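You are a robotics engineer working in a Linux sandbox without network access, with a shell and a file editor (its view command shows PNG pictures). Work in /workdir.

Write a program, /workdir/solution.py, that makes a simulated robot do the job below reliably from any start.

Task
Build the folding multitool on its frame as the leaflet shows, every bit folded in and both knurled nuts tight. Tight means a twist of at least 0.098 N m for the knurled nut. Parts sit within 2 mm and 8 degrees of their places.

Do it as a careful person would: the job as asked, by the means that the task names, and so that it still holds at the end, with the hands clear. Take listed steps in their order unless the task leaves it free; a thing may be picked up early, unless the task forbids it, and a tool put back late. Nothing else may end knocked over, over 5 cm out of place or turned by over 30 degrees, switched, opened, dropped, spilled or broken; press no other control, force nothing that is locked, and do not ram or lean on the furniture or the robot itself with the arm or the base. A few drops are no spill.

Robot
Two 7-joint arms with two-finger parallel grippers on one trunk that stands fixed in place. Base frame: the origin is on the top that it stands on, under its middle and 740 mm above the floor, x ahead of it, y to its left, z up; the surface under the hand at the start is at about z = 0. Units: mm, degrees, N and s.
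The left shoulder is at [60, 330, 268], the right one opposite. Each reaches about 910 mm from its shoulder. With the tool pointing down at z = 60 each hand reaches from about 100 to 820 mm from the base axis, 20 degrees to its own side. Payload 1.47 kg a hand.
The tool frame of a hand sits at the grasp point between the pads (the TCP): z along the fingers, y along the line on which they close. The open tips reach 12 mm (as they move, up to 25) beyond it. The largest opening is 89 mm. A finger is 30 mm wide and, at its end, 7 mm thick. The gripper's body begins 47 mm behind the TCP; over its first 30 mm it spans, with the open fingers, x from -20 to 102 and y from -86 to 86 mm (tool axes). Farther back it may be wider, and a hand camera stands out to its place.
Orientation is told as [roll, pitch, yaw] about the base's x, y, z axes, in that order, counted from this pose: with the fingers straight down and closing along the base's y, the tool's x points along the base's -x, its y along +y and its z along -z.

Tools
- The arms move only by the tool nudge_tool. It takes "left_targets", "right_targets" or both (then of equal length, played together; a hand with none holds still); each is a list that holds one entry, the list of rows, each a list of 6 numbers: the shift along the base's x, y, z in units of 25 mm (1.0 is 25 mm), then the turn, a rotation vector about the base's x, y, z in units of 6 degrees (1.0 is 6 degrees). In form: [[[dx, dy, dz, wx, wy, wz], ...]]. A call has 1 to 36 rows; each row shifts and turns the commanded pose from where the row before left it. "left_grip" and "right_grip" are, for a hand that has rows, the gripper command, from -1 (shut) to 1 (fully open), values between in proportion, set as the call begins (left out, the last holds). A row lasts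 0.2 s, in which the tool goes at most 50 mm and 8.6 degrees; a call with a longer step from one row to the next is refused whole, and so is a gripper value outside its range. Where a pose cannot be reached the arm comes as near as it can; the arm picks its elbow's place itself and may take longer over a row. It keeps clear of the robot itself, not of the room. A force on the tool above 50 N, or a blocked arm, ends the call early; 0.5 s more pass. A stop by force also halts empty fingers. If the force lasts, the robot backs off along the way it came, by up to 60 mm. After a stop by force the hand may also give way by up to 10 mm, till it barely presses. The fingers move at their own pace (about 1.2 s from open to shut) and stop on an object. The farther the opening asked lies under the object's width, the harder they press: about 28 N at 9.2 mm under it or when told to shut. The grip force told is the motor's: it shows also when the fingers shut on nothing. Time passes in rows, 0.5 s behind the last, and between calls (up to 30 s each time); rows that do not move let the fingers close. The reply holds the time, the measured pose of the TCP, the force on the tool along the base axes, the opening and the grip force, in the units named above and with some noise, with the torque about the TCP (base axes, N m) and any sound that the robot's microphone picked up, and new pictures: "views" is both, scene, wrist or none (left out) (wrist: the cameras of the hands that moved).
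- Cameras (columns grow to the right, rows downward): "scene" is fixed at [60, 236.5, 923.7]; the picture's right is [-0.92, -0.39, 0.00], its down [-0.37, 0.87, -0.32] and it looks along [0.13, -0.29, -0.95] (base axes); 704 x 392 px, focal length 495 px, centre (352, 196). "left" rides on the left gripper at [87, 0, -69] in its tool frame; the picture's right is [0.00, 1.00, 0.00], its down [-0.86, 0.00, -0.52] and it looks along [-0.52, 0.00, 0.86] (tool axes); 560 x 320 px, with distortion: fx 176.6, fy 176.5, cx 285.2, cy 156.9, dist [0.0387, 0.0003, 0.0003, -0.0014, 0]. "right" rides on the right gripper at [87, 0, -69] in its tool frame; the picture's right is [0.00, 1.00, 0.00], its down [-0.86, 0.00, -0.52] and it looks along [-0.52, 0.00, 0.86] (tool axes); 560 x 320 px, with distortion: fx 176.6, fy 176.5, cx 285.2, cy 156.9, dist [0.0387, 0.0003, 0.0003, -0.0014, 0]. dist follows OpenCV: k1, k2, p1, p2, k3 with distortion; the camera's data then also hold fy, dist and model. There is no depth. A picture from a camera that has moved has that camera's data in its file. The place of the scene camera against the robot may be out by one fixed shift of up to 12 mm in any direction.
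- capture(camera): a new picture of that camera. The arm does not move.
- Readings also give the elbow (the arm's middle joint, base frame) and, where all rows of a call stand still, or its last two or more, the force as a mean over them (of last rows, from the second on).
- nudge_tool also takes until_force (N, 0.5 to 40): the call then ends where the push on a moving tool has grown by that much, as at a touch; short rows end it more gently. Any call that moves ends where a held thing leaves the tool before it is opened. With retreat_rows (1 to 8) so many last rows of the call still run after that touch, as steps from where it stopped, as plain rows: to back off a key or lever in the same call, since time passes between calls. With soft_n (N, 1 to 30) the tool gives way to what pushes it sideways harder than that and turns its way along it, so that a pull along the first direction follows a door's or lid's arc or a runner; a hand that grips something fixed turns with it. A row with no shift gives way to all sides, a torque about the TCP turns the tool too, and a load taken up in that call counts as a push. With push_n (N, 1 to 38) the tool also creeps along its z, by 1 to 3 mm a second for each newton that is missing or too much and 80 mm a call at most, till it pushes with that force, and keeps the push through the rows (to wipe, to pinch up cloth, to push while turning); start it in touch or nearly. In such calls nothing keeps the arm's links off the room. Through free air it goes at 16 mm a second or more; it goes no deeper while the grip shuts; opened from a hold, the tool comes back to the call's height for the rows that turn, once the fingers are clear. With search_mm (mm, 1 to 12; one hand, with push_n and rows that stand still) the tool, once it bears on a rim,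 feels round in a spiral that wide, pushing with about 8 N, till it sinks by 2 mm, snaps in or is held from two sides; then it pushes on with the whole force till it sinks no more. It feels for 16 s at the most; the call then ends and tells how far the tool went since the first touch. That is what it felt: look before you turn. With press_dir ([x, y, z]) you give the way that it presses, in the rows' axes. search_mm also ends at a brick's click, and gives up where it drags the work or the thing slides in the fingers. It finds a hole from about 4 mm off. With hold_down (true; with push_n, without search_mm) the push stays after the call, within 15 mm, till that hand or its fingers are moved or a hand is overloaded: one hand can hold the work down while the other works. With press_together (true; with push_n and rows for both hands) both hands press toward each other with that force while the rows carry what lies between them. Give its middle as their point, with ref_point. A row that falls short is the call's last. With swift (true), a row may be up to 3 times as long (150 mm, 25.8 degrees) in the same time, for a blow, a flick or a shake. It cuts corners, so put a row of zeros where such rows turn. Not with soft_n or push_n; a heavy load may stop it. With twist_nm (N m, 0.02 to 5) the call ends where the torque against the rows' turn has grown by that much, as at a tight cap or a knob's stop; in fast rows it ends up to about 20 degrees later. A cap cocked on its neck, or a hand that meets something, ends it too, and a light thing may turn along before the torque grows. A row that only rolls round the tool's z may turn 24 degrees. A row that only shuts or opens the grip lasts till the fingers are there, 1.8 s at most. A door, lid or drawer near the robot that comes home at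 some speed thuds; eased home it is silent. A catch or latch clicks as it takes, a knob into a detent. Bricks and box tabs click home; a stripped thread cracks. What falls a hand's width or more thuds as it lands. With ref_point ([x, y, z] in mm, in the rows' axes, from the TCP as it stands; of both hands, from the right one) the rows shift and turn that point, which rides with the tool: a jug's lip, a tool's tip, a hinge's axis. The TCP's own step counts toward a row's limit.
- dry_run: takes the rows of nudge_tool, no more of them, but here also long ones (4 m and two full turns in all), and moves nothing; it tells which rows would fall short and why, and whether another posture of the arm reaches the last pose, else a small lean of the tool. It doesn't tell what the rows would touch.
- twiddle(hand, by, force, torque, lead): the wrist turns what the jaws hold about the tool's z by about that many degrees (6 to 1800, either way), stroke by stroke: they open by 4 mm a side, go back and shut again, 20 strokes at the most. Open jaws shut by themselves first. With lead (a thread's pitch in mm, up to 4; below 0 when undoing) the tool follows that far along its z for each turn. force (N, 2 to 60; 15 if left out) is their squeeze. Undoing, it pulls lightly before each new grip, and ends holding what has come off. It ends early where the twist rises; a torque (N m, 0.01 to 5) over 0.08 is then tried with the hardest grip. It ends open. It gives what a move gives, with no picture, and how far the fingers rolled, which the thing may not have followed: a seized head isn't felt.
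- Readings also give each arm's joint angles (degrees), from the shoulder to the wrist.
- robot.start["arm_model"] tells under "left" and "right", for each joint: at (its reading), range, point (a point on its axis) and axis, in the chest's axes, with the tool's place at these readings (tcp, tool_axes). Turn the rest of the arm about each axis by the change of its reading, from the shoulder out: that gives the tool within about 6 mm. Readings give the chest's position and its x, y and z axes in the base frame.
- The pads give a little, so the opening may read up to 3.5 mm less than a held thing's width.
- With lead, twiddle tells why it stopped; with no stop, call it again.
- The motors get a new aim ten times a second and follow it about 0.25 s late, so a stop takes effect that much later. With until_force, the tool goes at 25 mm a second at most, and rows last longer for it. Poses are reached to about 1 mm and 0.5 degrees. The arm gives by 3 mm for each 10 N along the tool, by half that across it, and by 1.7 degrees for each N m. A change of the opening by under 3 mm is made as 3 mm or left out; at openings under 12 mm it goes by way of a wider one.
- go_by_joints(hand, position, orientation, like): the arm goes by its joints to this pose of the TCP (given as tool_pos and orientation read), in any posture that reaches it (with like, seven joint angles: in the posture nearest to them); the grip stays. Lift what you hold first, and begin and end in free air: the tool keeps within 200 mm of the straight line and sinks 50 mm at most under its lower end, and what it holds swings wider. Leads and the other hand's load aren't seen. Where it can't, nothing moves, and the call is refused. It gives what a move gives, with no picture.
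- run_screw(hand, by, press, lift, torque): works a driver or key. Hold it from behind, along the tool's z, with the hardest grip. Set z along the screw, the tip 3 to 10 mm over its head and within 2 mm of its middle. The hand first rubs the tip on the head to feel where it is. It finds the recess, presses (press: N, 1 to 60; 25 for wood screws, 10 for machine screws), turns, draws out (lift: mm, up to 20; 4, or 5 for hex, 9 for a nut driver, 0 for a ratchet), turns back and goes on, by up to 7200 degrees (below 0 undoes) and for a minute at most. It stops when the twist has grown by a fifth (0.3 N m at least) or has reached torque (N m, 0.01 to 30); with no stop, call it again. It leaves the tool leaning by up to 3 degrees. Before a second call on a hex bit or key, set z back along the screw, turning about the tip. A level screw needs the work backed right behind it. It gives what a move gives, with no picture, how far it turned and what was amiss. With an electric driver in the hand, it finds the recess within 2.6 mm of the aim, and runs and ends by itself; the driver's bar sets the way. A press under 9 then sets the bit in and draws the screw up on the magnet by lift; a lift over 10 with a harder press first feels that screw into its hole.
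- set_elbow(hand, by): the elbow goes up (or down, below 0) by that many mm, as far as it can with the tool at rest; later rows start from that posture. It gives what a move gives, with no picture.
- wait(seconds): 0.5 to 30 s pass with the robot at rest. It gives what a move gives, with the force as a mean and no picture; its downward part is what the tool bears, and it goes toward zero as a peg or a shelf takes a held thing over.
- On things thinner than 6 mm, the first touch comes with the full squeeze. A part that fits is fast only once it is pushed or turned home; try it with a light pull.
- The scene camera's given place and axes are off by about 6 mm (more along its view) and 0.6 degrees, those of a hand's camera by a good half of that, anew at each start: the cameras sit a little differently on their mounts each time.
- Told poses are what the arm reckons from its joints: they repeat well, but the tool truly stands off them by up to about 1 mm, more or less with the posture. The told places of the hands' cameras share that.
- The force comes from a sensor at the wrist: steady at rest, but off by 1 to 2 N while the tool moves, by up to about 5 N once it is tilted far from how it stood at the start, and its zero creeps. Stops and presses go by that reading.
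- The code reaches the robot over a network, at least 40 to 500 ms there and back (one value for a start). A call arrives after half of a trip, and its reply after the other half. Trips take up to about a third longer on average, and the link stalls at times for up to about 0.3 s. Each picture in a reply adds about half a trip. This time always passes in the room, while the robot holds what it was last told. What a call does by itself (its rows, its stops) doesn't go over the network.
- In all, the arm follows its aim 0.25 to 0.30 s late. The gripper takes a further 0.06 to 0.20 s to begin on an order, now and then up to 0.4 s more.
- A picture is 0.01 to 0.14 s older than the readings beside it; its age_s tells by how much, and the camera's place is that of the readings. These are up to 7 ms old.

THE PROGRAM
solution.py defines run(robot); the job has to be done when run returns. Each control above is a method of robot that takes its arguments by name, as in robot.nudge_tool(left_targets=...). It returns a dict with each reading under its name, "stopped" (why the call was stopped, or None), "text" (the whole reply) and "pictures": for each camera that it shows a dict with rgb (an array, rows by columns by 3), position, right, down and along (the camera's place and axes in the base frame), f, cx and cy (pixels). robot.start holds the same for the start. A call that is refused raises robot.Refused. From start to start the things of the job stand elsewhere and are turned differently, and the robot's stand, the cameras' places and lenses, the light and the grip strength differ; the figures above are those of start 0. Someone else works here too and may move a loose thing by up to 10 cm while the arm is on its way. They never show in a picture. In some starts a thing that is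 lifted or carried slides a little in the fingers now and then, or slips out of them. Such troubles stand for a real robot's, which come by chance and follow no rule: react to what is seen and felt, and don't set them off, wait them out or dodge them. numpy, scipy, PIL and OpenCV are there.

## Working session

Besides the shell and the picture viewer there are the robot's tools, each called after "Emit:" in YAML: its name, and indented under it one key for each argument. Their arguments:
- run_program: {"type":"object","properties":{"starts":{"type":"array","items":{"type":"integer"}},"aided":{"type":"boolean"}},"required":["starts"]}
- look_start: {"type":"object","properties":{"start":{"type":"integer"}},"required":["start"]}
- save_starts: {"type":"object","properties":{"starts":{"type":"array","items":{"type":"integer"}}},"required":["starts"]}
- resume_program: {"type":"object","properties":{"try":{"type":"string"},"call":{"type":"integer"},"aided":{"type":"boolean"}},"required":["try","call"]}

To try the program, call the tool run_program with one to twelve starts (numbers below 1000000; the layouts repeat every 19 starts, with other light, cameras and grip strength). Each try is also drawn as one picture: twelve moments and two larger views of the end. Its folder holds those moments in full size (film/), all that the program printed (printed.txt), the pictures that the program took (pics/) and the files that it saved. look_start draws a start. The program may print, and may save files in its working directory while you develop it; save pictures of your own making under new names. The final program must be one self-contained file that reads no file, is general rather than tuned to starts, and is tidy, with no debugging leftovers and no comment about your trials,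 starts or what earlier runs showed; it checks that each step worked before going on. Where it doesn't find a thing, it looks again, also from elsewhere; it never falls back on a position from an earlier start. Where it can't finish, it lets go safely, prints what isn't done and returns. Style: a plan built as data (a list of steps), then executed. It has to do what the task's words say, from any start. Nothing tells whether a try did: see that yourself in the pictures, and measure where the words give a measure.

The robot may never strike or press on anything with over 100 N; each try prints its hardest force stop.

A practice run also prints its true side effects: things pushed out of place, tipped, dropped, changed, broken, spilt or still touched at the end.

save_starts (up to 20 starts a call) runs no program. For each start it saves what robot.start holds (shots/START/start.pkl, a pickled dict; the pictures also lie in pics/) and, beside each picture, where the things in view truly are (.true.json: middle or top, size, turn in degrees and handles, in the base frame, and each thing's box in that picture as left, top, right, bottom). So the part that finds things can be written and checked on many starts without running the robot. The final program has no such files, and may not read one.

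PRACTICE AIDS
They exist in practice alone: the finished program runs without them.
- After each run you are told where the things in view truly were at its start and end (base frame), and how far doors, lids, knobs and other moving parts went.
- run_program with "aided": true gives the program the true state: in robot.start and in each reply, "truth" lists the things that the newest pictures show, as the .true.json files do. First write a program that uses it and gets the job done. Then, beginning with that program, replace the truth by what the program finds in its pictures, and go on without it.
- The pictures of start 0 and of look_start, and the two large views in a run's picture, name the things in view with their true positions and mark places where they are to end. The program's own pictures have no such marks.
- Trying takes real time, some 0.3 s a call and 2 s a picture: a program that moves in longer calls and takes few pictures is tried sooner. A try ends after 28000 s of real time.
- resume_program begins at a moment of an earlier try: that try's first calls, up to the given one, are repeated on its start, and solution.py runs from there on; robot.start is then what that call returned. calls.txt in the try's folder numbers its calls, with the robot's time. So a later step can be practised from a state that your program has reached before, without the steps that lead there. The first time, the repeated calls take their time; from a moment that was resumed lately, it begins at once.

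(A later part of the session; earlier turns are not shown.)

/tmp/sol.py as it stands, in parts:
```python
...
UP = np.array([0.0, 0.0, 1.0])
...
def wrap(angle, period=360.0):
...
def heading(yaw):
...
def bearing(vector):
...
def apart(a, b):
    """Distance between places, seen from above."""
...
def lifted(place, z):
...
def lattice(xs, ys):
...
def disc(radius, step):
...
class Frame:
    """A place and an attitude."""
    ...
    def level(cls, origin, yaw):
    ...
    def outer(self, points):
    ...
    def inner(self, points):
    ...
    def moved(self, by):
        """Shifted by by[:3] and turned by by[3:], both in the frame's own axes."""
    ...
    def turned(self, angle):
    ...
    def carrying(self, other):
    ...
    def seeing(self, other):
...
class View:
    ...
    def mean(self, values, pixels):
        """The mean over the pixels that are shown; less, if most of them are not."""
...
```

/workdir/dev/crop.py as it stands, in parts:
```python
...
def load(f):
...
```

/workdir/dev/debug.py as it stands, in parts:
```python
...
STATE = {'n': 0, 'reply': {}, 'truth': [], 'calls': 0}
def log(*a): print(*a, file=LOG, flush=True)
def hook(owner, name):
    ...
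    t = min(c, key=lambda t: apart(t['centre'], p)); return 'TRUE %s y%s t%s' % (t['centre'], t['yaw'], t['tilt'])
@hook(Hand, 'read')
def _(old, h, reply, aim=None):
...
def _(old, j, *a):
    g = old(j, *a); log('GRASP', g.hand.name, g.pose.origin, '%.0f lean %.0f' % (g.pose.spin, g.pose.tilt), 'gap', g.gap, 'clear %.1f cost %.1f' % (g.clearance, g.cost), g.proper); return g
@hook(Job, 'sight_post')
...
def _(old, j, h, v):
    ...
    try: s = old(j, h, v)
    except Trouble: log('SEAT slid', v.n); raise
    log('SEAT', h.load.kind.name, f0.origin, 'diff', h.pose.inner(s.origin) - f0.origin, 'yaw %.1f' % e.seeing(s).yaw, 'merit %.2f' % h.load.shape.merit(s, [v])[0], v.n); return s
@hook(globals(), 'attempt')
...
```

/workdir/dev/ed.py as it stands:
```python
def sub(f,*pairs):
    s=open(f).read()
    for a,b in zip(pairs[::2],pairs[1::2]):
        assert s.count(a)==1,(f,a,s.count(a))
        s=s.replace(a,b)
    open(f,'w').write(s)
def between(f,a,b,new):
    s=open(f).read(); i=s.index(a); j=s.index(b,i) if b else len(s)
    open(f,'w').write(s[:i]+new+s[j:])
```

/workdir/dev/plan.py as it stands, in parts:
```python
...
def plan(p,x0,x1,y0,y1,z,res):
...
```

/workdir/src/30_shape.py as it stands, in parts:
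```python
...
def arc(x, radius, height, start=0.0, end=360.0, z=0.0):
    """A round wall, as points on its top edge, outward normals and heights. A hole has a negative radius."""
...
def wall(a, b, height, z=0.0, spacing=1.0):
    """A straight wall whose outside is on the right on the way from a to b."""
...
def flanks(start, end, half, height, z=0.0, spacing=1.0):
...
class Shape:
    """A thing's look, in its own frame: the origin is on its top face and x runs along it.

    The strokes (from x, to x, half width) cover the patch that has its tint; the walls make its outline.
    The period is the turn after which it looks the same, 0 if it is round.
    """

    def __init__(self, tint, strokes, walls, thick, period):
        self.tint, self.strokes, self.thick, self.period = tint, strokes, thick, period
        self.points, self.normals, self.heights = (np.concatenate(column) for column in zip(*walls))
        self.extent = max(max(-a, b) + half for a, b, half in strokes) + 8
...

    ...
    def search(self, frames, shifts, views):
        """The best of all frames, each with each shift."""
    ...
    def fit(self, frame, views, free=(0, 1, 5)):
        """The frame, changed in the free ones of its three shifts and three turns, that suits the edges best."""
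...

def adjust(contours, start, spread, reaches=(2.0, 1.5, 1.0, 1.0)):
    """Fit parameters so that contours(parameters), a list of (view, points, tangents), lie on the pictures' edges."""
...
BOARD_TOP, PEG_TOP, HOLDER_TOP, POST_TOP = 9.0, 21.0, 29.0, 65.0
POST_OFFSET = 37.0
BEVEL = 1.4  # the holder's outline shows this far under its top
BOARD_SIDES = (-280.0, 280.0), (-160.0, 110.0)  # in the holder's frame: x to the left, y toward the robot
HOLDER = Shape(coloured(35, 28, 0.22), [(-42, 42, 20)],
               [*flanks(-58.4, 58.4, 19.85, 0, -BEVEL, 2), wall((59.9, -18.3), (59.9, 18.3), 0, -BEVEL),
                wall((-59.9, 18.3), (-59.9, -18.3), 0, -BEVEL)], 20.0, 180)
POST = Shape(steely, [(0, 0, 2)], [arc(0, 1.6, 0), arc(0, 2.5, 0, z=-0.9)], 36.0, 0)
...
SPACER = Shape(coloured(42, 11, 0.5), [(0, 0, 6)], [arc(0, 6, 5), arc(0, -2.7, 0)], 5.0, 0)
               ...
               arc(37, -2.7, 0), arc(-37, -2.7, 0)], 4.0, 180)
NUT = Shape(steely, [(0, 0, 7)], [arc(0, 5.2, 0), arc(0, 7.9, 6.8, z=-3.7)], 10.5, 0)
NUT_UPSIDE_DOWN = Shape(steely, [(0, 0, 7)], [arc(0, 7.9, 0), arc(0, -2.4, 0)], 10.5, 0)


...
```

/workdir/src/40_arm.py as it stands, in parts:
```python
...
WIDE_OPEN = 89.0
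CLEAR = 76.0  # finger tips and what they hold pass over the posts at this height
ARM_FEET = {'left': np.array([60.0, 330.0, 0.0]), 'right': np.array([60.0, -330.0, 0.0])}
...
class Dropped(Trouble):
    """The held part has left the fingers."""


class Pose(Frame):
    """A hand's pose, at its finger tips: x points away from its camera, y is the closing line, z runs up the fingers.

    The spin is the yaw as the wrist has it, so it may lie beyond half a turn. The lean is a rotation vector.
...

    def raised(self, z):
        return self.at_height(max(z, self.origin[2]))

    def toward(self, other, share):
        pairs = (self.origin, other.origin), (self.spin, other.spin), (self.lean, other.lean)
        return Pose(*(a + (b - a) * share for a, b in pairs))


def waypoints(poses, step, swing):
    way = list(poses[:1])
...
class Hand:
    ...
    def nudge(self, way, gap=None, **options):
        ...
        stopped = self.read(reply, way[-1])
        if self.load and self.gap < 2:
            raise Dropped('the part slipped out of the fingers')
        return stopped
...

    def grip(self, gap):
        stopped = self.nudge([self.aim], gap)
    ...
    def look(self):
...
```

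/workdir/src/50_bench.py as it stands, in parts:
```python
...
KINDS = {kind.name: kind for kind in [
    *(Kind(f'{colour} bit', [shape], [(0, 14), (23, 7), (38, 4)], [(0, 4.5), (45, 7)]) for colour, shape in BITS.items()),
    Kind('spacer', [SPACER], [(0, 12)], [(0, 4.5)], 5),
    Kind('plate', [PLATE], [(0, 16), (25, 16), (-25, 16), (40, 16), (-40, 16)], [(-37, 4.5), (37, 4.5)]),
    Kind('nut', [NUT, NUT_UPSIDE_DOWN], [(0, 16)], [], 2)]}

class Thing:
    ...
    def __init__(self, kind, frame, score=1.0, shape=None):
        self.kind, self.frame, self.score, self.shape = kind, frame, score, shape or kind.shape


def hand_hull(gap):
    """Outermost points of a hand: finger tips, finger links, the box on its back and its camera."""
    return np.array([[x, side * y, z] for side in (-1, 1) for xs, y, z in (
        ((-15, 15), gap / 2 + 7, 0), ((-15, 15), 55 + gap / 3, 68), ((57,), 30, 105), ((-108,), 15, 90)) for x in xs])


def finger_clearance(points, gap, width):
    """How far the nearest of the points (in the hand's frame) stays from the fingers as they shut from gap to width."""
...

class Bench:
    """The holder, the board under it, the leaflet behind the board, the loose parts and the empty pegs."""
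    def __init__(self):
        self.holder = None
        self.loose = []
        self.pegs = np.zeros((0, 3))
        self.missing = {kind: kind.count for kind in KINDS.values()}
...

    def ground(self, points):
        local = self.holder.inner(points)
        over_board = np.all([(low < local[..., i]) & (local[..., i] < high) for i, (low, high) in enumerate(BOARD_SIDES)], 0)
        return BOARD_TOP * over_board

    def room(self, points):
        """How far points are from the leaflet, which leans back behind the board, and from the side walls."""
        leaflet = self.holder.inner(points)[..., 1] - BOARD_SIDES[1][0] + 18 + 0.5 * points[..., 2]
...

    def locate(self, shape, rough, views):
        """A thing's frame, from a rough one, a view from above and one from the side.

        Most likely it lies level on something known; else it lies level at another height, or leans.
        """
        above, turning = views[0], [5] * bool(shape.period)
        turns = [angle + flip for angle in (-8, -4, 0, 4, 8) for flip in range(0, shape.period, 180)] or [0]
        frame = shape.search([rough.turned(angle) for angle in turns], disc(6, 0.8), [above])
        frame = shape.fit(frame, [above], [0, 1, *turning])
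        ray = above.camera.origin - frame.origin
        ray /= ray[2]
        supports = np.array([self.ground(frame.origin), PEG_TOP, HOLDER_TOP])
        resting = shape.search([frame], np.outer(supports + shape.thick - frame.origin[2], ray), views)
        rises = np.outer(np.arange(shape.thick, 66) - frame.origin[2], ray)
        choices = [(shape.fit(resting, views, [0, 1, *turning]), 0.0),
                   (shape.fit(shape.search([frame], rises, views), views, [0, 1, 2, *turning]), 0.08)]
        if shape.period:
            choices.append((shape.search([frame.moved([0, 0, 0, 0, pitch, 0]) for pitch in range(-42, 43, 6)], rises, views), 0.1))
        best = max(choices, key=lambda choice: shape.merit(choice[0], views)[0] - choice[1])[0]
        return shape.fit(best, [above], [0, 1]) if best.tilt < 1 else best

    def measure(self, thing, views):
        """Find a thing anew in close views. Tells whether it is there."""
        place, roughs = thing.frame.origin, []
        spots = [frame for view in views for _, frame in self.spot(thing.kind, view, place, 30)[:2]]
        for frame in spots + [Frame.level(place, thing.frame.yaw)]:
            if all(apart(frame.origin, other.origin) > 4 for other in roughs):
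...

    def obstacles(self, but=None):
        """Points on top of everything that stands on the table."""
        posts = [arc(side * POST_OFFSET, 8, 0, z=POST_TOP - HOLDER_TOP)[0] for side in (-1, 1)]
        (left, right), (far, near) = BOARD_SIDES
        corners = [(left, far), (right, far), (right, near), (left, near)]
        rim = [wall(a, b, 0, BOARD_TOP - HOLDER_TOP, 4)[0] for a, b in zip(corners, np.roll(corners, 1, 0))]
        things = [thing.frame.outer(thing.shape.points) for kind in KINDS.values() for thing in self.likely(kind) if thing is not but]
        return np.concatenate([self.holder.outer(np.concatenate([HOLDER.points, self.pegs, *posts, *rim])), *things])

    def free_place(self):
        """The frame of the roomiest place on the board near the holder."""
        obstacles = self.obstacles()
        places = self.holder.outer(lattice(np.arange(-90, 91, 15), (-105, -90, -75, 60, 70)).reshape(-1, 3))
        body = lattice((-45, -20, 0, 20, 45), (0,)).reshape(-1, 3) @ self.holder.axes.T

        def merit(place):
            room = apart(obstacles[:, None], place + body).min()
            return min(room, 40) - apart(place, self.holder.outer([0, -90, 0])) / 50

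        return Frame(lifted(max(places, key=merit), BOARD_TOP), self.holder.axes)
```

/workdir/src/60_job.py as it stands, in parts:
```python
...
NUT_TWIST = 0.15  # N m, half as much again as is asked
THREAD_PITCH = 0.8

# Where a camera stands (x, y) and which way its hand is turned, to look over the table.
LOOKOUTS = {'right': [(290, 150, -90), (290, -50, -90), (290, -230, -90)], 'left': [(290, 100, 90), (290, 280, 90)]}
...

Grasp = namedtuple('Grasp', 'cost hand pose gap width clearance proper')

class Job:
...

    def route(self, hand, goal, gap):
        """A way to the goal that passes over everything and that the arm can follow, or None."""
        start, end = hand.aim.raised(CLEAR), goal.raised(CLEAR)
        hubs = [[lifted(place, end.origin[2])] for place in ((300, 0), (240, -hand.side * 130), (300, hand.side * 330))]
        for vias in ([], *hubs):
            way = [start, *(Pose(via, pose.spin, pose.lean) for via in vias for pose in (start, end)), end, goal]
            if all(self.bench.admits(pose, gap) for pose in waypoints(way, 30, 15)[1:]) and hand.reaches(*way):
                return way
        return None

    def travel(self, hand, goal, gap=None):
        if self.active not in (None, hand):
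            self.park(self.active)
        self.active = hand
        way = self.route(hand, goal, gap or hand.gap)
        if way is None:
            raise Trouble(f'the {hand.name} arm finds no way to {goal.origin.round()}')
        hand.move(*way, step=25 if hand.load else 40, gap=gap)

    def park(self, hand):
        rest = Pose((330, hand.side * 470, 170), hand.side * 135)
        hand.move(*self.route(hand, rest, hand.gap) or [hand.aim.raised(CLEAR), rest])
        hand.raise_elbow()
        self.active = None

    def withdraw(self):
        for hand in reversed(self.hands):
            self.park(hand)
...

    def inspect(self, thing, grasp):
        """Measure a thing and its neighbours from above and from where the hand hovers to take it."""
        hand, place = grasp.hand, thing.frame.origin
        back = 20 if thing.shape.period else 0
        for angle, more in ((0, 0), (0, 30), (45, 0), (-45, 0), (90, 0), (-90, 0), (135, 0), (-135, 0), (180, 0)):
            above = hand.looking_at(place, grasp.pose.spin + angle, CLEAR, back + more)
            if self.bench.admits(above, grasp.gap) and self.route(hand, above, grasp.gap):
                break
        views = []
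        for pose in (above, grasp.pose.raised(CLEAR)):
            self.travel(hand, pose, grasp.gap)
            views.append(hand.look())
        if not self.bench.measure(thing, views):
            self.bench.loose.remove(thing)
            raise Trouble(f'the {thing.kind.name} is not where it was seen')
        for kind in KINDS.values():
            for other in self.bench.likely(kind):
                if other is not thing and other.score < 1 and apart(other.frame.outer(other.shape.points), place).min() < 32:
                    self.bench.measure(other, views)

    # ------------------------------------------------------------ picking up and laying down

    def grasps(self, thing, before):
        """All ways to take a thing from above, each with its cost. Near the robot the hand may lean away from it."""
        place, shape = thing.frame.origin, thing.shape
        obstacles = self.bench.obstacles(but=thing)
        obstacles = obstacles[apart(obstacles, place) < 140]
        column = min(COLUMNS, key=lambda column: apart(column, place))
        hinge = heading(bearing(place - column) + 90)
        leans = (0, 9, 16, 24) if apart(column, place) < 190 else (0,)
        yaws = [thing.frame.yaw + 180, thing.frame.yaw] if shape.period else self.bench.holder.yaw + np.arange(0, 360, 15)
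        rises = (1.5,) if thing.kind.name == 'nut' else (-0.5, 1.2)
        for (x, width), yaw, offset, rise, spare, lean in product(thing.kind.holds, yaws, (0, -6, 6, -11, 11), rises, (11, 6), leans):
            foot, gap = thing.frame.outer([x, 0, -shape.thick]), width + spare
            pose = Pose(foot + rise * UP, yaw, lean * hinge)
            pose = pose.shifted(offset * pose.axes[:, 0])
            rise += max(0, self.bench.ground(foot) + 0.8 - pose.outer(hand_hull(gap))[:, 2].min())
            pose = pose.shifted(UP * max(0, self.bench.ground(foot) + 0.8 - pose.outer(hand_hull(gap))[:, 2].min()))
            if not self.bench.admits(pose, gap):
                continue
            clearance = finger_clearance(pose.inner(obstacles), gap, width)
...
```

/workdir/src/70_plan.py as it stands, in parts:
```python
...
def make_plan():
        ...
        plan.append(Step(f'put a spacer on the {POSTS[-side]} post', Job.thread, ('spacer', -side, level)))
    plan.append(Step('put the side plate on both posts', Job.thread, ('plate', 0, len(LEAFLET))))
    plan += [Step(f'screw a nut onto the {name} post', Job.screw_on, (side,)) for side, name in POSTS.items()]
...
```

```bash
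cd /workdir; cp -r src /tmp/src_018; python3 - <<'E'
import sys; sys.path.insert(0,'dev')
from ed import *
# ---- shapes
sub('src/30_shape.py',
"""    The period is the turn after which it looks the same, 0 if it is round.
    \"\"\"

    def __init__(self, tint, strokes, walls, thick, period):
        self.tint, self.strokes, self.thick, self.period = tint, strokes, thick, period
""","""    The period is the turn after which it looks the same, 0 if it is round. The waist, where it is gripped,
    lies that far under the top, and up is the way that has to point up when it is fitted.
    \"\"\"

    def __init__(self, tint, strokes, walls, thick, period, waist=None, up=UP):
        self.tint, self.strokes, self.thick, self.period = tint, strokes, thick, period
        self.waist, self.up = waist or thick / 2, np.array(up, float)
""",
"""def adjust(contours""",'''class Roller(Shape):
    """A round thing that lies on its side. The profile lists (x, radius) along its axis."""

    def __init__(self, tint, profile, period):
        self.profile = np.array(profile, float)
        (start, radius), end = profile[0], profile[-1][0]
        walls = [*flanks(start, end, radius, radius, -radius), *flanks(start, end, 0.1, 0)]
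        super().__init__(tint, [((start + end) / 2,) * 2 + (0.8 * radius,)], walls, 2 * radius, period, up=(1, 0, 0))

    def contour(self, frame, view):
        eye = frame.inner(view.camera.origin) + self.waist * UP
        toward, axis = eye * [0, 1, 1] / np.linalg.norm(eye[1:]), np.array([1.0, 0.0, 0.0])
        across = np.cross(axis, toward)
        points, tangents = [], []
        for (x, radius), outward in ((self.profile[0], -1), (self.profile[-1], 1)):
            facing = outward * (eye[0] - x) > 0
            for angle in np.radians(np.arange(-84, 270 if facing else 90, 12)):
                points.append(x * axis + radius * (np.cos(angle) * toward + np.sin(angle) * across))
                tangents.append(np.cos(angle) * across - np.sin(angle) * toward)
        for a, b, side in ((a, b, side) for a, b in zip(self.profile, self.profile[1:]) for side in (-1, 1)):
            for x, radius in np.linspace(a, b, int(2 * (b[0] - a[0])))[1:-1]:
                points.append(x * axis + side * radius * across)
                tangents.append((b[0] - a[0]) * axis + side * (b[1] - a[1]) * across)
        return frame.outer(np.array(points) - self.waist * UP), np.array(tangents) @ frame.axes.T


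def adjust(contours''',
"""arc(0, 7.9, 6.8, z=-3.7)], 10.5, 0)
NUT_UPSIDE_DOWN = Shape(steely, [(0, 0, 7)], [arc(0, 7.9, 0), arc(0, -2.4, 0)], 10.5, 0)
""","""arc(0, 7.9, 6.8, z=-3.7)], 10.5, 0, 7.1)
NUT_UPSIDE_DOWN = Shape(steely, [(0, 0, 7)], [arc(0, 7.9, 0), arc(0, -2.4, 0)], 10.5, 0, 3.4, -UP)
NUT_ON_ITS_SIDE = Roller(steely, [(-3.4, 7.9), (3.4, 7.9), (7.1, 5.2)], 360)
SPACER_ON_ITS_SIDE = Roller(SPACER.tint, [(-2.5, 6), (2.5, 6)], 180)
""")
# ---- arm
sub('src/40_arm.py',
"""    def raised(self, z):
        return self.at_height(max(z, self.origin[2]))
""","""    def raised(self, z):
        return self.at_height(max(z, self.origin[2]))

    def drawn_back(self, by):
        return self.shifted(by * self.axes[:, 2])
""",
"""def waypoints(""",'''def hand_hull(gap):
    """Outermost points of a hand: finger tips, finger links, the box on its back and its camera."""
    return np.array([[x, side * y, z] for side in (-1, 1) for xs, y, z in (
        ((-15, 15), gap / 2 + 7, 0), ((-15, 15), 55 + gap / 3, 68), ((57,), 30, 105), ((-108,), 15, 90)) for x in xs])


def waypoints(''',
"""        if self.load and self.gap < 2:
""","""        if self.load and (self.gap < 2 or 'left the tool' in (stopped or '')):
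""",
"""    def grip(self, gap):""",'''    def close_in(self, pose, start, end, touch):
        """Come down the fingers' line from start to end short of a pose, in stages that each make up for the
        sideways miss of the one before. Tells whether something was touched."""
        for distance in (start - 1.6, start - 3.2):
            if self.move(pose.drawn_back(distance), step=1.0, touch=touch):
                return True
            self.aim = self.aim.toward(self.pose, 0.6)
        return self.move(pose.drawn_back(end), step=1.0, touch=touch)

    def overhang(self, pose):
        """How far the hand and what it holds hang under the middle of its finger tips."""
        points = hand_hull(self.gap)
        if self.load:
            points = np.concatenate([points, self.load.body()])
        return -(points @ pose.axes[2]).min()

    def aloft(self, pose):
        return pose.raised(CLEAR + self.overhang(pose))

    def rise(self):
        self.move(self.aim.shifted(6 * UP), step=3)
        self.move(self.aloft(self.aim), step=25)

    def grip(self, gap):''')
# ---- bench
between('src/50_bench.py',"def hand_hull(","def finger_clearance","")
sub('src/50_bench.py',
"Kind('spacer', [SPACER],","Kind('spacer', [SPACER, SPACER_ON_ITS_SIDE],",
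"[NUT, NUT_UPSIDE_DOWN]","[NUT, NUT_UPSIDE_DOWN, NUT_ON_ITS_SIDE]",
"[(0, 14), (23, 7), (38, 4)], [(0, 4.5), (45, 7)]","[(0, 14), (23, 7), (42, 4)], [(0, 4.5), (48, 9)]",
"""shape or kind.shape

""",'''shape or kind.shape

    def body(self):
        """Points round its top and its foot."""
        points = self.shape.points
        return self.frame.outer(np.concatenate([points, points * [1, 1, 0] - self.shape.thick * UP]))

''',
"""        self.loose = []
""","""        self.stack_top = HOLDER_TOP
        self.loose = []
""")
between('src/50_bench.py',"def finger_clearance","class Bench",'''def clearance(points, gap, width):
    """How far the nearest of the points (in a hand's frame) stays from the hand as its fingers shut from gap to width."""
    x, y, z = points[:, 0], abs(points[:, 1]), points[:, 2]
    outside = gap / 2 + np.interp(z, [0, 8, 14, 38, 68], [7.5, 7.5, 12, 12, 52])
    fingers = np.max([abs(x) - 15, y - outside, width / 2 - y, -5 * z], 0)
    body = np.max([x - np.interp(z, [68, 100], [20, 60]), -112 - x, y - 90, 62 - z], 0)
    return float(np.minimum(fingers, body).min(initial=99))


''')
between('src/50_bench.py',"    def ground(self","    def room(",'''    def ground(self, points):
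        """The height of the table, the board or the holder at these places."""
        local = self.holder.inner(points)
        over_board = np.all([(low < local[..., i]) & (local[..., i] < high) for i, (low, high) in enumerate(BOARD_SIDES)], 0)
        return np.where((abs(local[..., :2]) < (60, 20)).all(-1), HOLDER_TOP, BOARD_TOP * over_board)

''')
between('src/50_bench.py',"    def locate(self","    def measure(self",'''    def locate(self, shape, rough, views):
        """A thing's frame, from a rough one, a view from above and one from the side.

        Most likely it lies level on something known; else it lies level at another height, or leans.
        """
        above, turning = views[0], [5] * bool(shape.period)
        long = shape.period and shape.up[2] > 0
        turns = [angle + flip for angle in (-8, -4, 0, 4, 8) for flip in range(0, shape.period, 180)]
        turns = turns if long else range(0, max(shape.period, 1), 15)
        if not long:
            rough = Frame.level(lifted(rough.origin, max(rough.origin[2], self.ground(rough.origin) + shape.thick)), 0)
        frame = shape.search([rough.turned(angle) for angle in turns], disc(6, 0.8), [above])
        frame = shape.fit(frame, [above], [0, 1, *turning])
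        ray = above.camera.origin - frame.origin
        ray /= ray[2]
        supports = np.array([self.ground(frame.origin), PEG_TOP])
        resting = shape.search([frame], np.outer(supports + shape.thick - frame.origin[2], ray), views)
        rises = np.outer(np.arange(shape.thick, 66) - frame.origin[2], ray)
        choices = [(shape.fit(resting, views, [0, 1, *turning]), 0.0),
                   (shape.fit(shape.search([frame], rises, views), views, [0, 1, 2, *turning]), 0.08)]
        if long:
            choices.append((shape.search([frame.moved([0, 0, 0, 0, pitch, 0]) for pitch in range(-42, 43, 6)], rises, views), 0.1))
        best = max(choices, key=lambda choice: shape.merit(choice[0], views)[0] - choice[1])[0]
        return shape.fit(best, [above], [0, 1]) if best.tilt < 1 else best

''')
between('src/50_bench.py',"    def obstacles(self",None,'''    def obstacles(self, but=None):
        """Points on top of everything that stands on the table."""
        posts = [arc(side * POST_OFFSET, 3 if self.missing[KINDS['plate']] else 8, 0, z=z - HOLDER_TOP)[0]
                 for side in (-1, 1) for z in (POST_TOP, POST_TOP + 4)]
        stack = lattice(np.arange(-44, 45, 4), (-7, 0, 7)).reshape(-1, 3) + (self.stack_top - HOLDER_TOP) * UP
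        (left, right), (far, near) = BOARD_SIDES
        corners = [(left, far), (right, far), (right, near), (left, near)]
        rim = [wall(a, b, 0, BOARD_TOP - HOLDER_TOP, 4)[0] for a, b in zip(corners, np.roll(corners, 1, 0))]
        things = [thing.body() for kind in KINDS.values() for thing in self.likely(kind) if thing is not but]
        fixed = np.concatenate([HOLDER.points + BEVEL * UP, stack, self.pegs, *posts, *rim])
        return np.concatenate([self.holder.outer(fixed), *things])

    def free_places(self):
        """Places on the board near the holder, the roomiest first."""
        obstacles = self.obstacles()
        places = self.holder.outer(lattice(np.arange(-90, 91, 15), (-105, -90, -75, 60, 70)).reshape(-1, 3))
        body = lattice((-45, -20, 0, 20, 45), (0,)).reshape(-1, 3) @ self.holder.axes.T

        def merit(place):
            room = apart(obstacles[:, None], place + body).min()
            return min(room, 40) - apart(place, self.holder.outer([0, -90, 0])) / 50

        return [lifted(place, BOARD_TOP) for place in sorted(places, key=merit, reverse=True)]
''')
# ---- job
f='src/60_job.py'
sub(f,"THREAD_PITCH = 0.8\n","THREAD_PITCH = 0.8\nLEAN_BACK, LEAN_FORWARD = 55.0, -20.0  # how far a hand can lean over its finger tips, away from its camera and toward it\n",
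"Grasp = namedtuple('Grasp', 'cost hand pose gap width clearance proper')","Grasp = namedtuple('Grasp', 'cost hand pose gap width proper')")
between(f,"    def route(self","    def withdraw(",'''    def route(self, hand, goal, gap):
        """A way to the goal that passes over everything and that the arm can follow, or None."""
        if self.active not in (None, hand):
            self.park(self.active)
        start, end = hand.aloft(hand.aim), hand.aloft(goal)
        hubs = [[lifted(place, end.origin[2])] for place in ((300, 0), (240, -hand.side * 130), (300, hand.side * 330))]
        for vias in ([], *hubs):
            way = [start, *(Pose(via, pose.spin, pose.lean) for via in vias for pose in (start, end)), end, goal]
            if all(self.bench.admits(pose, gap) for pose in waypoints(way, 30, 15)[1:]) and hand.reaches(*way):
                return way
        return None

    def travel(self, hand, goal, gap=None):
        way = self.route(hand, goal, gap or hand.gap)
        if way is None:
            raise Trouble(f'the {hand.name} arm finds no way to {goal.origin.round()}')
        self.active = hand
        hand.move(*way, step=25 if hand.load else 40, gap=gap)

    def park(self, hand):
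        rest = Pose((330, hand.side * 470, 170), hand.side * 135)
        self.active = hand
        hand.move(*self.route(hand, rest, hand.gap) or [hand.aloft(hand.aim), rest])
        hand.raise_elbow()
        self.active = None

''')
between(f,"    def inspect(self",None,'''    def inspect(self, thing, grasp):
        """Measure a thing and its neighbours from above and from where the hand hovers to take it."""
        hand, place = grasp.hand, thing.frame.origin
        back = 26 if thing.kind.shape.period else 0
        for angle, more in ((0, 0), (0, 30), (45, 0), (-45, 0), (90, 0), (-90, 0), (135, 0), (-135, 0), (180, 0)):
            above = hand.looking_at(place, grasp.pose.spin + angle, CLEAR, back + more)
            if self.bench.admits(above, grasp.gap) and self.route(hand, above, grasp.gap):
                break
        hover = grasp.pose if grasp.pose.tilt < 30 else Pose(place, grasp.pose.spin)
        views = []
        for pose in (above, hover.raised(CLEAR)):
            self.travel(hand, pose, grasp.gap)
            views.append(hand.look())
        if not self.bench.measure(thing, views):
            self.bench.loose.remove(thing)
            raise Trouble(f'the {thing.kind.name} is not where it was seen')
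        for kind in KINDS.values():
            for other in self.bench.likely(kind):
                if other is not thing and other.score < 1 and apart(other.body(), place).min() < 32:
                    self.bench.measure(other, views)

    # ------------------------------------------------------------ picking up and laying down

    def stances(self, thing):
        """Ways to set the fingers: (yaw, pitch, where the thing's waist comes on the pads, extra cost).

        A thing that has to be turned over is taken at the pads' corner, so that the hand can roll over that corner.
        """
        shape, anyway = thing.shape, self.bench.holder.yaw + np.arange(0, 360, 15)
        if shape.up[2] < 0:
            return [(yaw, *rest) for yaw in anyway for rest in ((LEAN_BACK, (9.7, 0, 3.5), 0), (0, (0, 0, 2.5), 30))]
        yaws = [(thing.frame.yaw + 180, 0), (thing.frame.yaw, 3 * (shape.period == 360))] if shape.period else product(anyway, [0])
        if shape.up[2] == 0:
            return [(yaw, 0, (x, 0, 3.5), 8 * cost + 10 - x) for yaw, cost in yaws for x in (10, 0)]
        depths = (1.9,) if shape is NUT else (shape.waist + 0.5, shape.waist - 1.2)
        return [(yaw, 0, (x, 0, depth), cost + abs(x) / 3 - depth)
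                for (yaw, cost), x, depth in product(yaws, (0, -6, 6, -11, 11), depths)]

    def grasps(self, thing, before):
        """All ways to take a thing from above, each with its cost. Near the robot the hand may lean away from it."""
        place, shape = thing.frame.origin, thing.shape
        obstacles = self.bench.obstacles(but=thing)
        obstacles = obstacles[apart(obstacles, place) < 200]
        column = min(COLUMNS, key=lambda column: apart(column, place))
        hinge = heading(bearing(place - column) + 90)
        leans = (0, 9, 16, 24) if apart(column, place) < 190 else (0,)
        for (x, width), (yaw, pitch, pad, cost), spare, lean in product(thing.kind.holds, self.stances(thing), (11, 6), leans):
            waist, gap = thing.frame.outer([x, 0, -shape.waist]), width + spare
            pose = Pose(waist, yaw, lean * hinge + pitch * heading(yaw + 90))
            pose = pose.shifted(-pose.axes @ pad)
            lift = max(0, self.bench.ground(waist) + 0.8 - pose.outer(hand_hull(gap))[:, 2].min())
            pose = pose.shifted(lift * UP)
            if (lean and pitch) or not self.bench.admits(pose, gap):
                continue
            room = clearance(pose.inner(obstacles), gap, width)
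            up = pose.seeing(thing.frame).axes @ shape.up
            proper = x == 0 and up[2] > 0.98 and abs(up[0]) < 0.06 and (shape is not NUT or (pad[0] == 0 and lift < 1))
            cost += 2 * max(0, 4 - room) + 40 * (room < 0.8) + 15 * (x != 0) + 12 / spare + 2 * lift + lean + 6 * (not proper)
            for hand in self.hands:
                spin, distance = hand.spin_for(yaw, pose.origin), apart(pose.outer(285 * UP), ARM_FEET[hand.name])
                kept = before is not None and before.hand is hand and abs(before.pose.spin - spin) < 10
                if distance > 170:
                    strain = distance / 100 + abs(spin - hand.side * 90) / 60 + (hand is not self.active)
                    yield Grasp(cost + strain - 3 * kept, hand, Pose(pose.origin, spin, pose.lean), gap, width, proper)

    def choose_grasp(self, thing, before=None):
        refused = set()
        for grasp in sorted(self.grasps(thing, before), key=lambda grasp: grasp.cost):
            posture = grasp.hand, round(grasp.pose.spin), round(grasp.pose.tilt)
            if posture not in refused and self.route(grasp.hand, grasp.pose, grasp.gap):
                return grasp
            refused.add(posture)
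        self.bench.loose.remove(thing)
        raise Trouble(f'the {thing.kind.name} lies out of reach')

    def approach(self, kind):
        """Find a part and hover over it. Gives the thing and the way to take it."""
        thing = self.find(kind)
        grasp = self.choose_grasp(thing)
        for _ in range(3):
            self.inspect(thing, grasp)
            before, grasp = grasp, self.choose_grasp(thing, grasp)
            if grasp.hand is before.hand and abs(grasp.pose.spin - before.pose.spin) < 35:
                break
        return thing, grasp

    def take(self, thing, grasp):
        hand, pose, name = grasp.hand, grasp.pose, thing.kind.name
        short = pose.inner(thing.body())[:, 2].max() + 5
        self.travel(hand, pose.drawn_back(short), grasp.gap)
        if hand.close_in(pose, short, 0, 5):
            if pose.inner(hand.pose.origin)[2] > 1.5:
                raise Trouble(f'the fingers met something beside the {name}')
            hand.move(hand.aim.shifted(1.0 * UP))
        hand.grip(0)
        if hand.gap < 2:
            raise Trouble(f'the fingers missed the {name}')
        seat = hand.pose.seeing(thing.frame)
        if grasp.proper:
            seat = Frame.level(seat.outer(-thing.shape.waist * UP) * [1, 0, 1] + thing.shape.waist * UP, seat.yaw)
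        if hand.move(hand.aim.shifted(3 * UP), step=1.5, touch=6):
            self.bench.loose.remove(thing)
            raise Trouble(f'what was taken for the {name} does not lift')
        hand.load = Thing(thing.kind, seat, shape=thing.shape)
        self.bench.remove(thing)
        hand.rise()

    def pick(self, kind):
        """Take a part so that it sits right for fitting; one that does not is first laid down in the open."""
        for _ in range(7):
            thing, grasp = self.approach(kind)
            self.take(thing, grasp)
            if grasp.proper and abs(grasp.hand.gap - grasp.width) < 1.8:
                return grasp.hand
            self.lay_down(grasp.hand)
        raise Trouble(f'the {kind.name} does not sit right in the fingers')

    def let_go(self, hand):
        """Open the fingers, a little higher if they have touched, since their tips reach out as they open."""
        if not hand.on_aim:
            hand.move(hand.aim.shifted(1.2 * UP))
        hand.load = None
        hand.grip(min(hand.gap + 8, WIDE_OPEN))
        hand.rise()

    def resting_poses(self, hand):
        """Poses that set the held thing down in the open, turned as far toward the right way up as the hand can lean."""
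        held = hand.load
        up = held.frame.axes @ held.shape.up
        askew = np.degrees(np.arctan2(up[0], up[2]))
        pitch = wrap(180 - askew) if abs(askew) > 150 else np.clip(-askew, LEAN_FORWARD, LEAN_BACK)
        body, obstacles = held.body(), self.bench.obstacles()
        for place, angle in product(self.bench.free_places()[:20], (0, 180, 45 * hand.side, -45 * hand.side)):
            yaw = self.bench.holder.yaw + 90 - hand.side * 90 + angle
            pose = Pose(place, hand.spin_for(yaw, place), pitch * heading(yaw + 90))
            pose = pose.shifted(lifted(place - pose.outer((body.min(0) + body.max(0)) / 2), hand.overhang(pose) + 1.2))
            if clearance(pose.inner(obstacles), hand.gap + 8, 0) > 5:
                yield pose

    def lay_down(self, hand):
        held = hand.load
        pose = next((pose for pose in self.resting_poses(hand) if self.route(hand, pose, hand.gap)), None)
        if pose is None:
            raise Trouble(f'there is no room to lay the {held.kind.name} down')
        self.travel(hand, pose.shifted(8 * UP))
        hand.move(pose, step=1.0, touch=3)
        lying = hand.pose.carrying(held.frame)
        self.bench.loose.append(Thing(held.kind, Frame.level(lifted(lying.origin, BOARD_TOP + held.kind.shape.thick), lying.yaw), 2.0))
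        self.let_go(hand)

    # ------------------------------------------------------------ fitting

    def sight_post(self, hand, side, yaw):
        """Look at a post from straight above. Gives its tip and the view."""
        for _ in range(2):
            self.travel(hand, hand.looking_at(self.bench.post(side), yaw))
            view = hand.look()
            holder = HOLDER.search([self.bench.holder], disc(4, 0.8), [view])
            guess = Frame.level(self.bench.post(side) + holder.origin - self.bench.holder.origin, 0)
            post = POST.fit(POST.search([guess], disc(2, 0.4), [view]), [view], (0, 1))
            if HOLDER.merit(holder, [view])[0] > 0.35:
                if apart(holder.origin, self.bench.holder.origin) > 1.5:
                    self.bench.holder = holder
                return post.origin, view
            self.find_holder(hand)
        raise Trouble('the post is not where it was')

    def check_seat(self, hand, view):
        """See that the held part has not slid in the fingers."""
        held = hand.load
        expected = hand.pose.carrying(held.frame)
        turns = [expected.turned(angle) for angle in (range(-9, 10, 3) if held.shape.period == 360 else [0])]
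        near, far = (held.shape.search(turns, np.outer(np.arange(-span, span + 0.1, 0.4), hand.pose.axes[:, 0]), [view])
                     for span in (1.2, 8))
        if held.shape.merit(far, [view])[0] > held.shape.merit(near, [view])[0] + 0.1:
            raise Trouble(f'the {held.kind.name} has slid in the fingers')
        seen = held.shape.fit(near, [view], (0, 1, 5) if held.shape.period else (0, 1))
        if held.shape.period == 360:
            held.frame = held.frame.turned(expected.seeing(seen).yaw)
        return seen

    def aim_at_post(self, hand, side):
        """The pose that has the held part's foot on the tip of its post (side 0: of both), or the empty fingers' tips."""
        held = hand.load

        def hand_yaw(axis):
            if held and held.shape.period == 360:
                return axis + 90 + 90 * side - held.frame.yaw
            return axis + 90 - 90 * hand.side

        tips = []
        for post in [side] if side else [-hand.side, hand.side]:
            tip, view = self.sight_post(hand, post, hand_yaw(self.bench.holder.yaw))
            if held:
                self.check_seat(hand, view)
            tips.append(tip)
        axis = self.bench.holder.yaw if side else bearing((tips[1] - tips[0]) * hand.side)
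        pose = Pose(np.mean(tips, 0), hand.spin_for(hand_yaw(axis), tips[0]))
        return pose.shifted(-pose.axes @ held.frame.outer(-held.shape.thick * UP)) if held else pose

    def lower_onto_post(self, hand, side, depth):
        """Lower the held part till it is that far down the post, lining it up afresh if it lands on the tip."""
        for _ in range(3):
            pose = self.aim_at_post(hand, side)
            self.travel(hand, pose.drawn_back(6))
            hand.close_in(pose, 6, -6, 5)
            if hand.pose.origin[2] < pose.origin[2] - depth:
                return pose
            hand.move(hand.aim.shifted(5 * UP), step=2.5)
        raise Trouble(f'the {hand.load.kind.name} does not go onto the post')

    def feel_height(self, hand, pose, gap, lowest):
        """Come down with the finger tips that far apart; gives the height at which they touch."""
        self.travel(hand, pose.at_height(CLEAR), gap)
        hand.close_in(pose.at_height(lowest), CLEAR - lowest, 0, 5)
        height = hand.pose.origin[2]
        hand.rise()
        return height

    def slide_home(self, hand, side, foot):
        seated = self.lower_onto_post(hand, side, 3).shifted((foot - POST_TOP) * UP)
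        if not hand.move(seated.shifted(5 * UP), step=2, touch=6):
            hand.move(seated.shifted(1.2 * UP), step=1, touch=6)
        if hand.pose.origin[2] > seated.origin[2] + 3:
            raise Trouble(f'the {hand.load.kind.name} jams on the post')
        self.let_go(hand)

    def thread(self, name, side, level):
        """Put a part on its post and slide it down to its level."""
        kind, foot = KINDS[name], HOLDER_TOP + level * LAYER
        hand = self.pick(kind)
        try:
            self.slide_home(hand, side, foot)
        except Dropped:
            if apart(hand.pose.origin, self.bench.post(side)) > 15:
                raise
            hand.load = None
            hand.rise()
            top = self.feel_height(hand, self.aim_at_post(hand, side), 8.5, foot + 1)
            if abs(top - foot - kind.shape.thick) > 1.5:
                raise
        self.bench.missing[kind] -= 1
        self.bench.stack_top = foot + kind.shape.thick

    def fold_in(self):
        """Square the bits up between the fingers."""
        hand = self.active
        pose = self.aim_at_post(hand, 0).at_height(HOLDER_TOP + 2)
        self.travel(hand, pose.at_height(self.bench.stack_top + 6), 45)
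        if hand.move(pose, step=2, touch=5):
            raise Trouble('something lies beside the bits')
        hand.grip(0)
        folded = hand.gap < 8
        self.let_go(hand)
        if not folded:
            raise Trouble('a bit sticks out')

    def twist_tight(self, hand):
        for _ in range(5):
            stopped = hand.read(self.robot.twiddle(hand=hand.name, by=720, force=15, torque=NUT_TWIST, lead=THREAD_PITCH))
            if stopped:
                return 'torque' in stopped
        return False

    def screw_on(self, side):
        kind = KINDS['nut']
        hand = self.pick(kind)
        self.lower_onto_post(hand, side, 0.3)
        hand.load = None
        tight = self.twist_tight(hand)
        self.let_go(hand)
        top = self.feel_height(hand, Pose(self.bench.post(side), hand.aim.spin), 0.1, POST_TOP + 1)
        if not tight or abs(top - self.bench.stack_top - NUT.thick) > 1.5:
            raise Trouble('the nut does not come tight')
        self.bench.missing[kind] -= 1

    # ------------------------------------------------------------ mending

    def recover(self, trouble):
        """Leave the working hand empty and clear of everything."""
        hand = self.active
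        if hand is None:
            return
        if isinstance(trouble, Dropped):
            hand.load = None
            hand.rise()
            self.survey(LOOKOUTS, [trouble.kind])
        elif hand.load:
            hand.rise()
            self.lay_down(hand)
        else:
            self.let_go(hand)
''')
sub('src/40_arm.py','''    """The held part has left the fingers."""
''','''    """The held part has left the fingers."""

    def __init__(self, kind):
        super().__init__(f'the {kind.name} slipped out of the fingers')
        self.kind = kind
''',"raise Dropped('the part slipped out of the fingers')","raise Dropped(self.load.kind)")
sub('src/70_plan.py',"    plan.append(Step('put the side plate","    plan.append(Step('fold the bits in', Job.fold_in, ()))\n    plan.append(Step('put the side plate")
sub('dev/debug.py',"'clear %.1f cost %.1f' % (g.clearance, g.cost)","'cost %.1f' % g.cost",
"""    except Trouble: log('SEAT slid', v.n); raise
""","""    except Trouble: log('SEAT slid', v.n, held_truth(h)); raise
""","[v])[0], v.n); return s","[v])[0], v.n, held_truth(h)); return s",
"@hook(Hand, 'read')","""def held_truth(h):
    c = [t for t in STATE['truth'] if h.load.kind.name.split()[0] in t['name']]
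    if not c: return ''
    mid = h.load.frame.outer([26.5 * ('bit' in h.load.kind.name), 0, -h.load.shape.thick / 2])
    t = min(c, key=lambda t: apart(t['centre'], h.pose.outer(mid))); return 'TRUEDIFF %s t%s' % ((h.pose.inner(t['centre']) - mid).round(1), t['tilt'])
@hook(Job, 'feel_height')
def _(old, j, *a):
    z = old(j, *a); log('FELT', z); return z
@hook(Hand, 'read')""")
E
dev/build.sh debug
```

```text
(no output)
```

Emit:
run_program:
  starts: [3,4,7]
  aided: true

```text
start 3: the program ran to its end; ended at 811 s after 720 calls; force stops 0; side effects: none; picture: runs/021_start3/film.png
truly, at the start (base frame, mm): blue hex bit middle [305.0, 263.0, 24.0], turned -90.0 degrees; green star bit middle [250.0, 163.0, 24.0], turned -90.0 degrees; red hex bit middle [195.0, 263.0, 24.0], turned -90.0 degrees; purple cross bit middle [360.0, 163.0, 24.0], turned -90.0 degrees; brass spacer middle [243.0, -65.0, 24.0], turned -90.0 degrees; orange hex bit middle [250.0, 263.0, 24.0], turned -90.0 degrees; brass spacer middle [243.0, -110.0, 24.0], turned -90.0 degrees; black side plate middle [355.0, -115.0, 23.0], turned -90.0 degrees; knurled nut middle [218.0, 86.0, 14.0], turned 39.0 degrees; knurled nut middle [115.0, -81.0, 5.0], turned 18.0 degrees; multitool leaflet middle [543.0, 70.0, 133.0], turned -88.0 degrees; multitool frame middle [260.0, 45.0, 45.0], turned -90.0 degrees; multitool job board middle [285.0, 45.0, 14.0], turned -90.0 degrees
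truly, at the end (base frame, mm): blue hex bit middle [260.0, 55.0, 32.0], turned -90.0 degrees; green star bit middle [260.0, 34.0, 36.0], turned 90.0 degrees; brass spacer middle [195.0, -110.0, 24.0], turned -90.0 degrees; red hex bit middle [259.0, 55.0, 42.0], turned -92.0 degrees; brass spacer middle [195.0, -155.0, 24.0], turned -90.0 degrees; purple cross bit middle [366.0, 44.0, 12.0], turned -90.0 degrees; orange hex bit middle [250.0, 263.0, 24.0], turned -90.0 degrees; brass spacer middle [260.0, 8.0, 42.0], turned -91.0 degrees; black side plate middle [355.0, -115.0, 23.0], turned -90.0 degrees; knurled nut middle [218.0, 86.0, 14.0], turned 39.0 degrees; knurled nut middle [115.0, -81.0, 5.0], turned 18.0 degrees
put a spacer on the right post: the spacer jams on the post
put the purple bit on the right post: the purple bit does not go onto the post
put the purple bit on the right post: the purple bit does not go onto the post
put the purple bit on the right post: the purple bit jams on the post
put the purple bit on the right post: the purple bit jams on the post
put the purple bit on the right post: the purple bit does not go onto the post
put the purple bit on the right post: the purple bit jams on the post
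put the purple bit on the right post: the purple bit jams on the post
put the purple bit on the right post: the purple bit does not go onto the post
Not done: put the purple bit on the right post; put a spacer on the left post; put the orange bit on the left post; put a spacer on the right post; fold the bits in; put the side plate on both posts; screw a nut onto the left post; screw a nut onto the right post; take the hands away

start 4: the program ran to its end; ended at 1260 s after 1020 calls; force stops 0; side effects: none; picture: runs/021_start4/film.png
truly, at the start (base frame, mm): blue hex bit middle [355.0, 164.0, 24.0], turned -90.0 degrees; brass spacer middle [245.0, -165.0, 24.0], turned -90.0 degrees; green star bit middle [300.0, 64.0, 24.0], turned -90.0 degrees; brass spacer middle [245.0, -210.0, 24.0], turned -90.0 degrees; red hex bit middle [245.0, 163.0, 24.0], turned -90.0 degrees; brass spacer middle [245.0, -255.0, 24.0], turned -90.0 degrees; purple cross bit middle [410.0, 64.0, 24.0], turned -90.0 degrees; brass spacer middle [293.0, -165.0, 24.0], turned -90.0 degrees; orange hex bit middle [300.0, 164.0, 24.0], turned -90.0 degrees; brass spacer middle [293.0, -210.0, 24.0], turned -90.0 degrees; black side plate middle [405.0, -215.0, 23.0], turned -90.0 degrees; knurled nut middle [176.0, 40.0, 5.0], turned -53.0 degrees; knurled nut middle [432.0, -294.0, 14.0], turned 58.0 degrees; multitool frame middle [310.0, -55.0, 45.0], turned -90.0 degrees; multitool job board middle [335.0, -55.0, 14.0], turned -90.0 degrees; multitool leaflet middle [589.0, -85.0, 133.0], turned -89.0 degrees
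truly, at the end (base frame, mm): blue hex bit middle [310.0, -45.0, 32.0], turned -89.0 degrees; green star bit middle [311.0, -66.0, 36.0], turned 89.0 degrees; brass spacer middle [245.0, -210.0, 24.0], turned -90.0 degrees; red hex bit middle [310.0, -45.0, 42.0], turned -89.0 degrees; brass spacer middle [245.0, -255.0, 24.0], turned -90.0 degrees; purple cross bit middle [413.0, -56.0, 12.0], turned -91.0 degrees; orange hex bit middle [300.0, 163.0, 24.0], turned -90.0 degrees; brass spacer middle [311.0, -92.0, 42.0], turned -90.0 degrees; black side plate middle [405.0, -215.0, 23.0], turned -90.0 degrees; knurled nut middle [176.0, 40.0, 5.0], turned -53.0 degrees; knurled nut middle [432.0, -294.0, 14.0], turned 58.0 degrees; multitool frame middle [310.0, -55.0, 45.0], turned -89.0 degrees
put the green bit on the right post: the green bit jams on the post
put the green bit on the right post: the green bit jams on the post
put the green bit on the right post: the green bit does not go onto the post
put the green bit on the right post: the green bit does not go onto the post
put the green bit on the right post: the green bit jams on the post
put the green bit on the right post: the green bit jams on the post
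put the green bit on the right post: the green bit does not go onto the post
put the purple bit on the right post: the purple bit jams on the post
put the purple bit on the right post: the purple bit does not go onto the post
put the purple bit on the right post: the purple bit does not go onto the post
put the purple bit on the right post: the purple bit does not go onto the post
put the purple bit on the right post: the purple bit jams on the post
put the purple bit on the right post: the purple bit does not go onto the post
put the purple bit on the right post: the purple bit jams on the post
put the purple bit on the right post: the purple bit does not go onto the post
Not done: put the purple bit on the right post; put a spacer on the left post; put the orange bit on the left post; put a spacer on the right post; fold the bits in; put the side plate on both posts; screw a nut onto the left post; screw a nut onto the right post; take the hands away

start 7: the program ran to its end; ended at 1180 s after 812 calls; force stops 0; side effects: none; picture: runs/021_start7/film.png
truly, at the start (base frame, mm): blue hex bit middle [305.0, 164.0, 24.0], turned -90.0 degrees; brass spacer middle [195.0, -165.0, 24.0], turned -90.0 degrees; green star bit middle [250.0, 63.0, 24.0], turned -90.0 degrees; brass spacer middle [195.0, -210.0, 24.0], turned -90.0 degrees; red hex bit middle [195.0, 163.0, 24.0], turned -90.0 degrees; brass spacer middle [195.0, -255.0, 24.0], turned -90.0 degrees; purple cross bit middle [360.0, 64.0, 24.0], turned -90.0 degrees; brass spacer middle [243.0, -165.0, 24.0], turned -90.0 degrees; orange hex bit middle [250.0, 163.0, 24.0], turned -90.0 degrees; brass spacer middle [243.0, -210.0, 24.0], turned -90.0 degrees; black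 side plate middle [355.0, -215.0, 23.0], turned -90.0 degrees; knurled nut middle [389.0, -395.0, 5.0], turned 136.0 degrees; knurled nut middle [218.0, 0.0, 14.0], turned -124.0 degrees; multitool leaflet middle [547.0, -36.0, 133.0], turned -88.0 degrees; multitool frame middle [260.0, -55.0, 45.0], turned -90.0 degrees; multitool job board middle [285.0, -55.0, 14.0], turned -90.0 degrees
truly, at the end (base frame, mm): blue hex bit middle [258.0, -45.0, 32.0], turned -92.0 degrees; green star bit middle [260.0, -66.0, 36.0], turned 92.0 degrees; brass spacer middle [195.0, -210.0, 24.0], turned -90.0 degrees; red hex bit middle [259.0, -45.0, 42.0], turned -91.0 degrees; brass spacer middle [195.0, -255.0, 24.0], turned -90.0 degrees; purple cross bit middle [365.0, -54.0, 12.0], turned -90.0 degrees; orange hex bit middle [250.0, 163.0, 24.0], turned -90.0 degrees; brass spacer middle [260.0, -92.0, 42.0], turned -90.0 degrees; black side plate middle [355.0, -215.0, 23.0], turned -90.0 degrees; knurled nut middle [389.0, -395.0, 5.0], turned 136.0 degrees; knurled nut middle [218.0, 0.0, 14.0], turned -124.0 degrees
put a spacer on the left post: the spacer jams on the post
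put a spacer on the left post: the spacer jams on the post
put the purple bit on the right post: the purple bit does not go onto the post
put the purple bit on the right post: the purple bit jams on the post
put the purple bit on the right post: the purple bit does not go onto the post
put the purple bit on the right post: the purple bit does not go onto the post
put the purple bit on the right post: the purple bit does not go onto the post
put the purple bit on the right post: the purple bit does not go onto the post
put the purple bit on the right post: the purple bit does not go onto the post
put the purple bit on the right post: the purple bit does not go onto the post
Not done: put the purple bit on the right post; put a spacer on the left post; put the orange bit on the left post; put a spacer on the right post; fold the bits in; put the side plate on both posts; screw a nut onto the left post; screw a nut onto the right post; take the hands away
```

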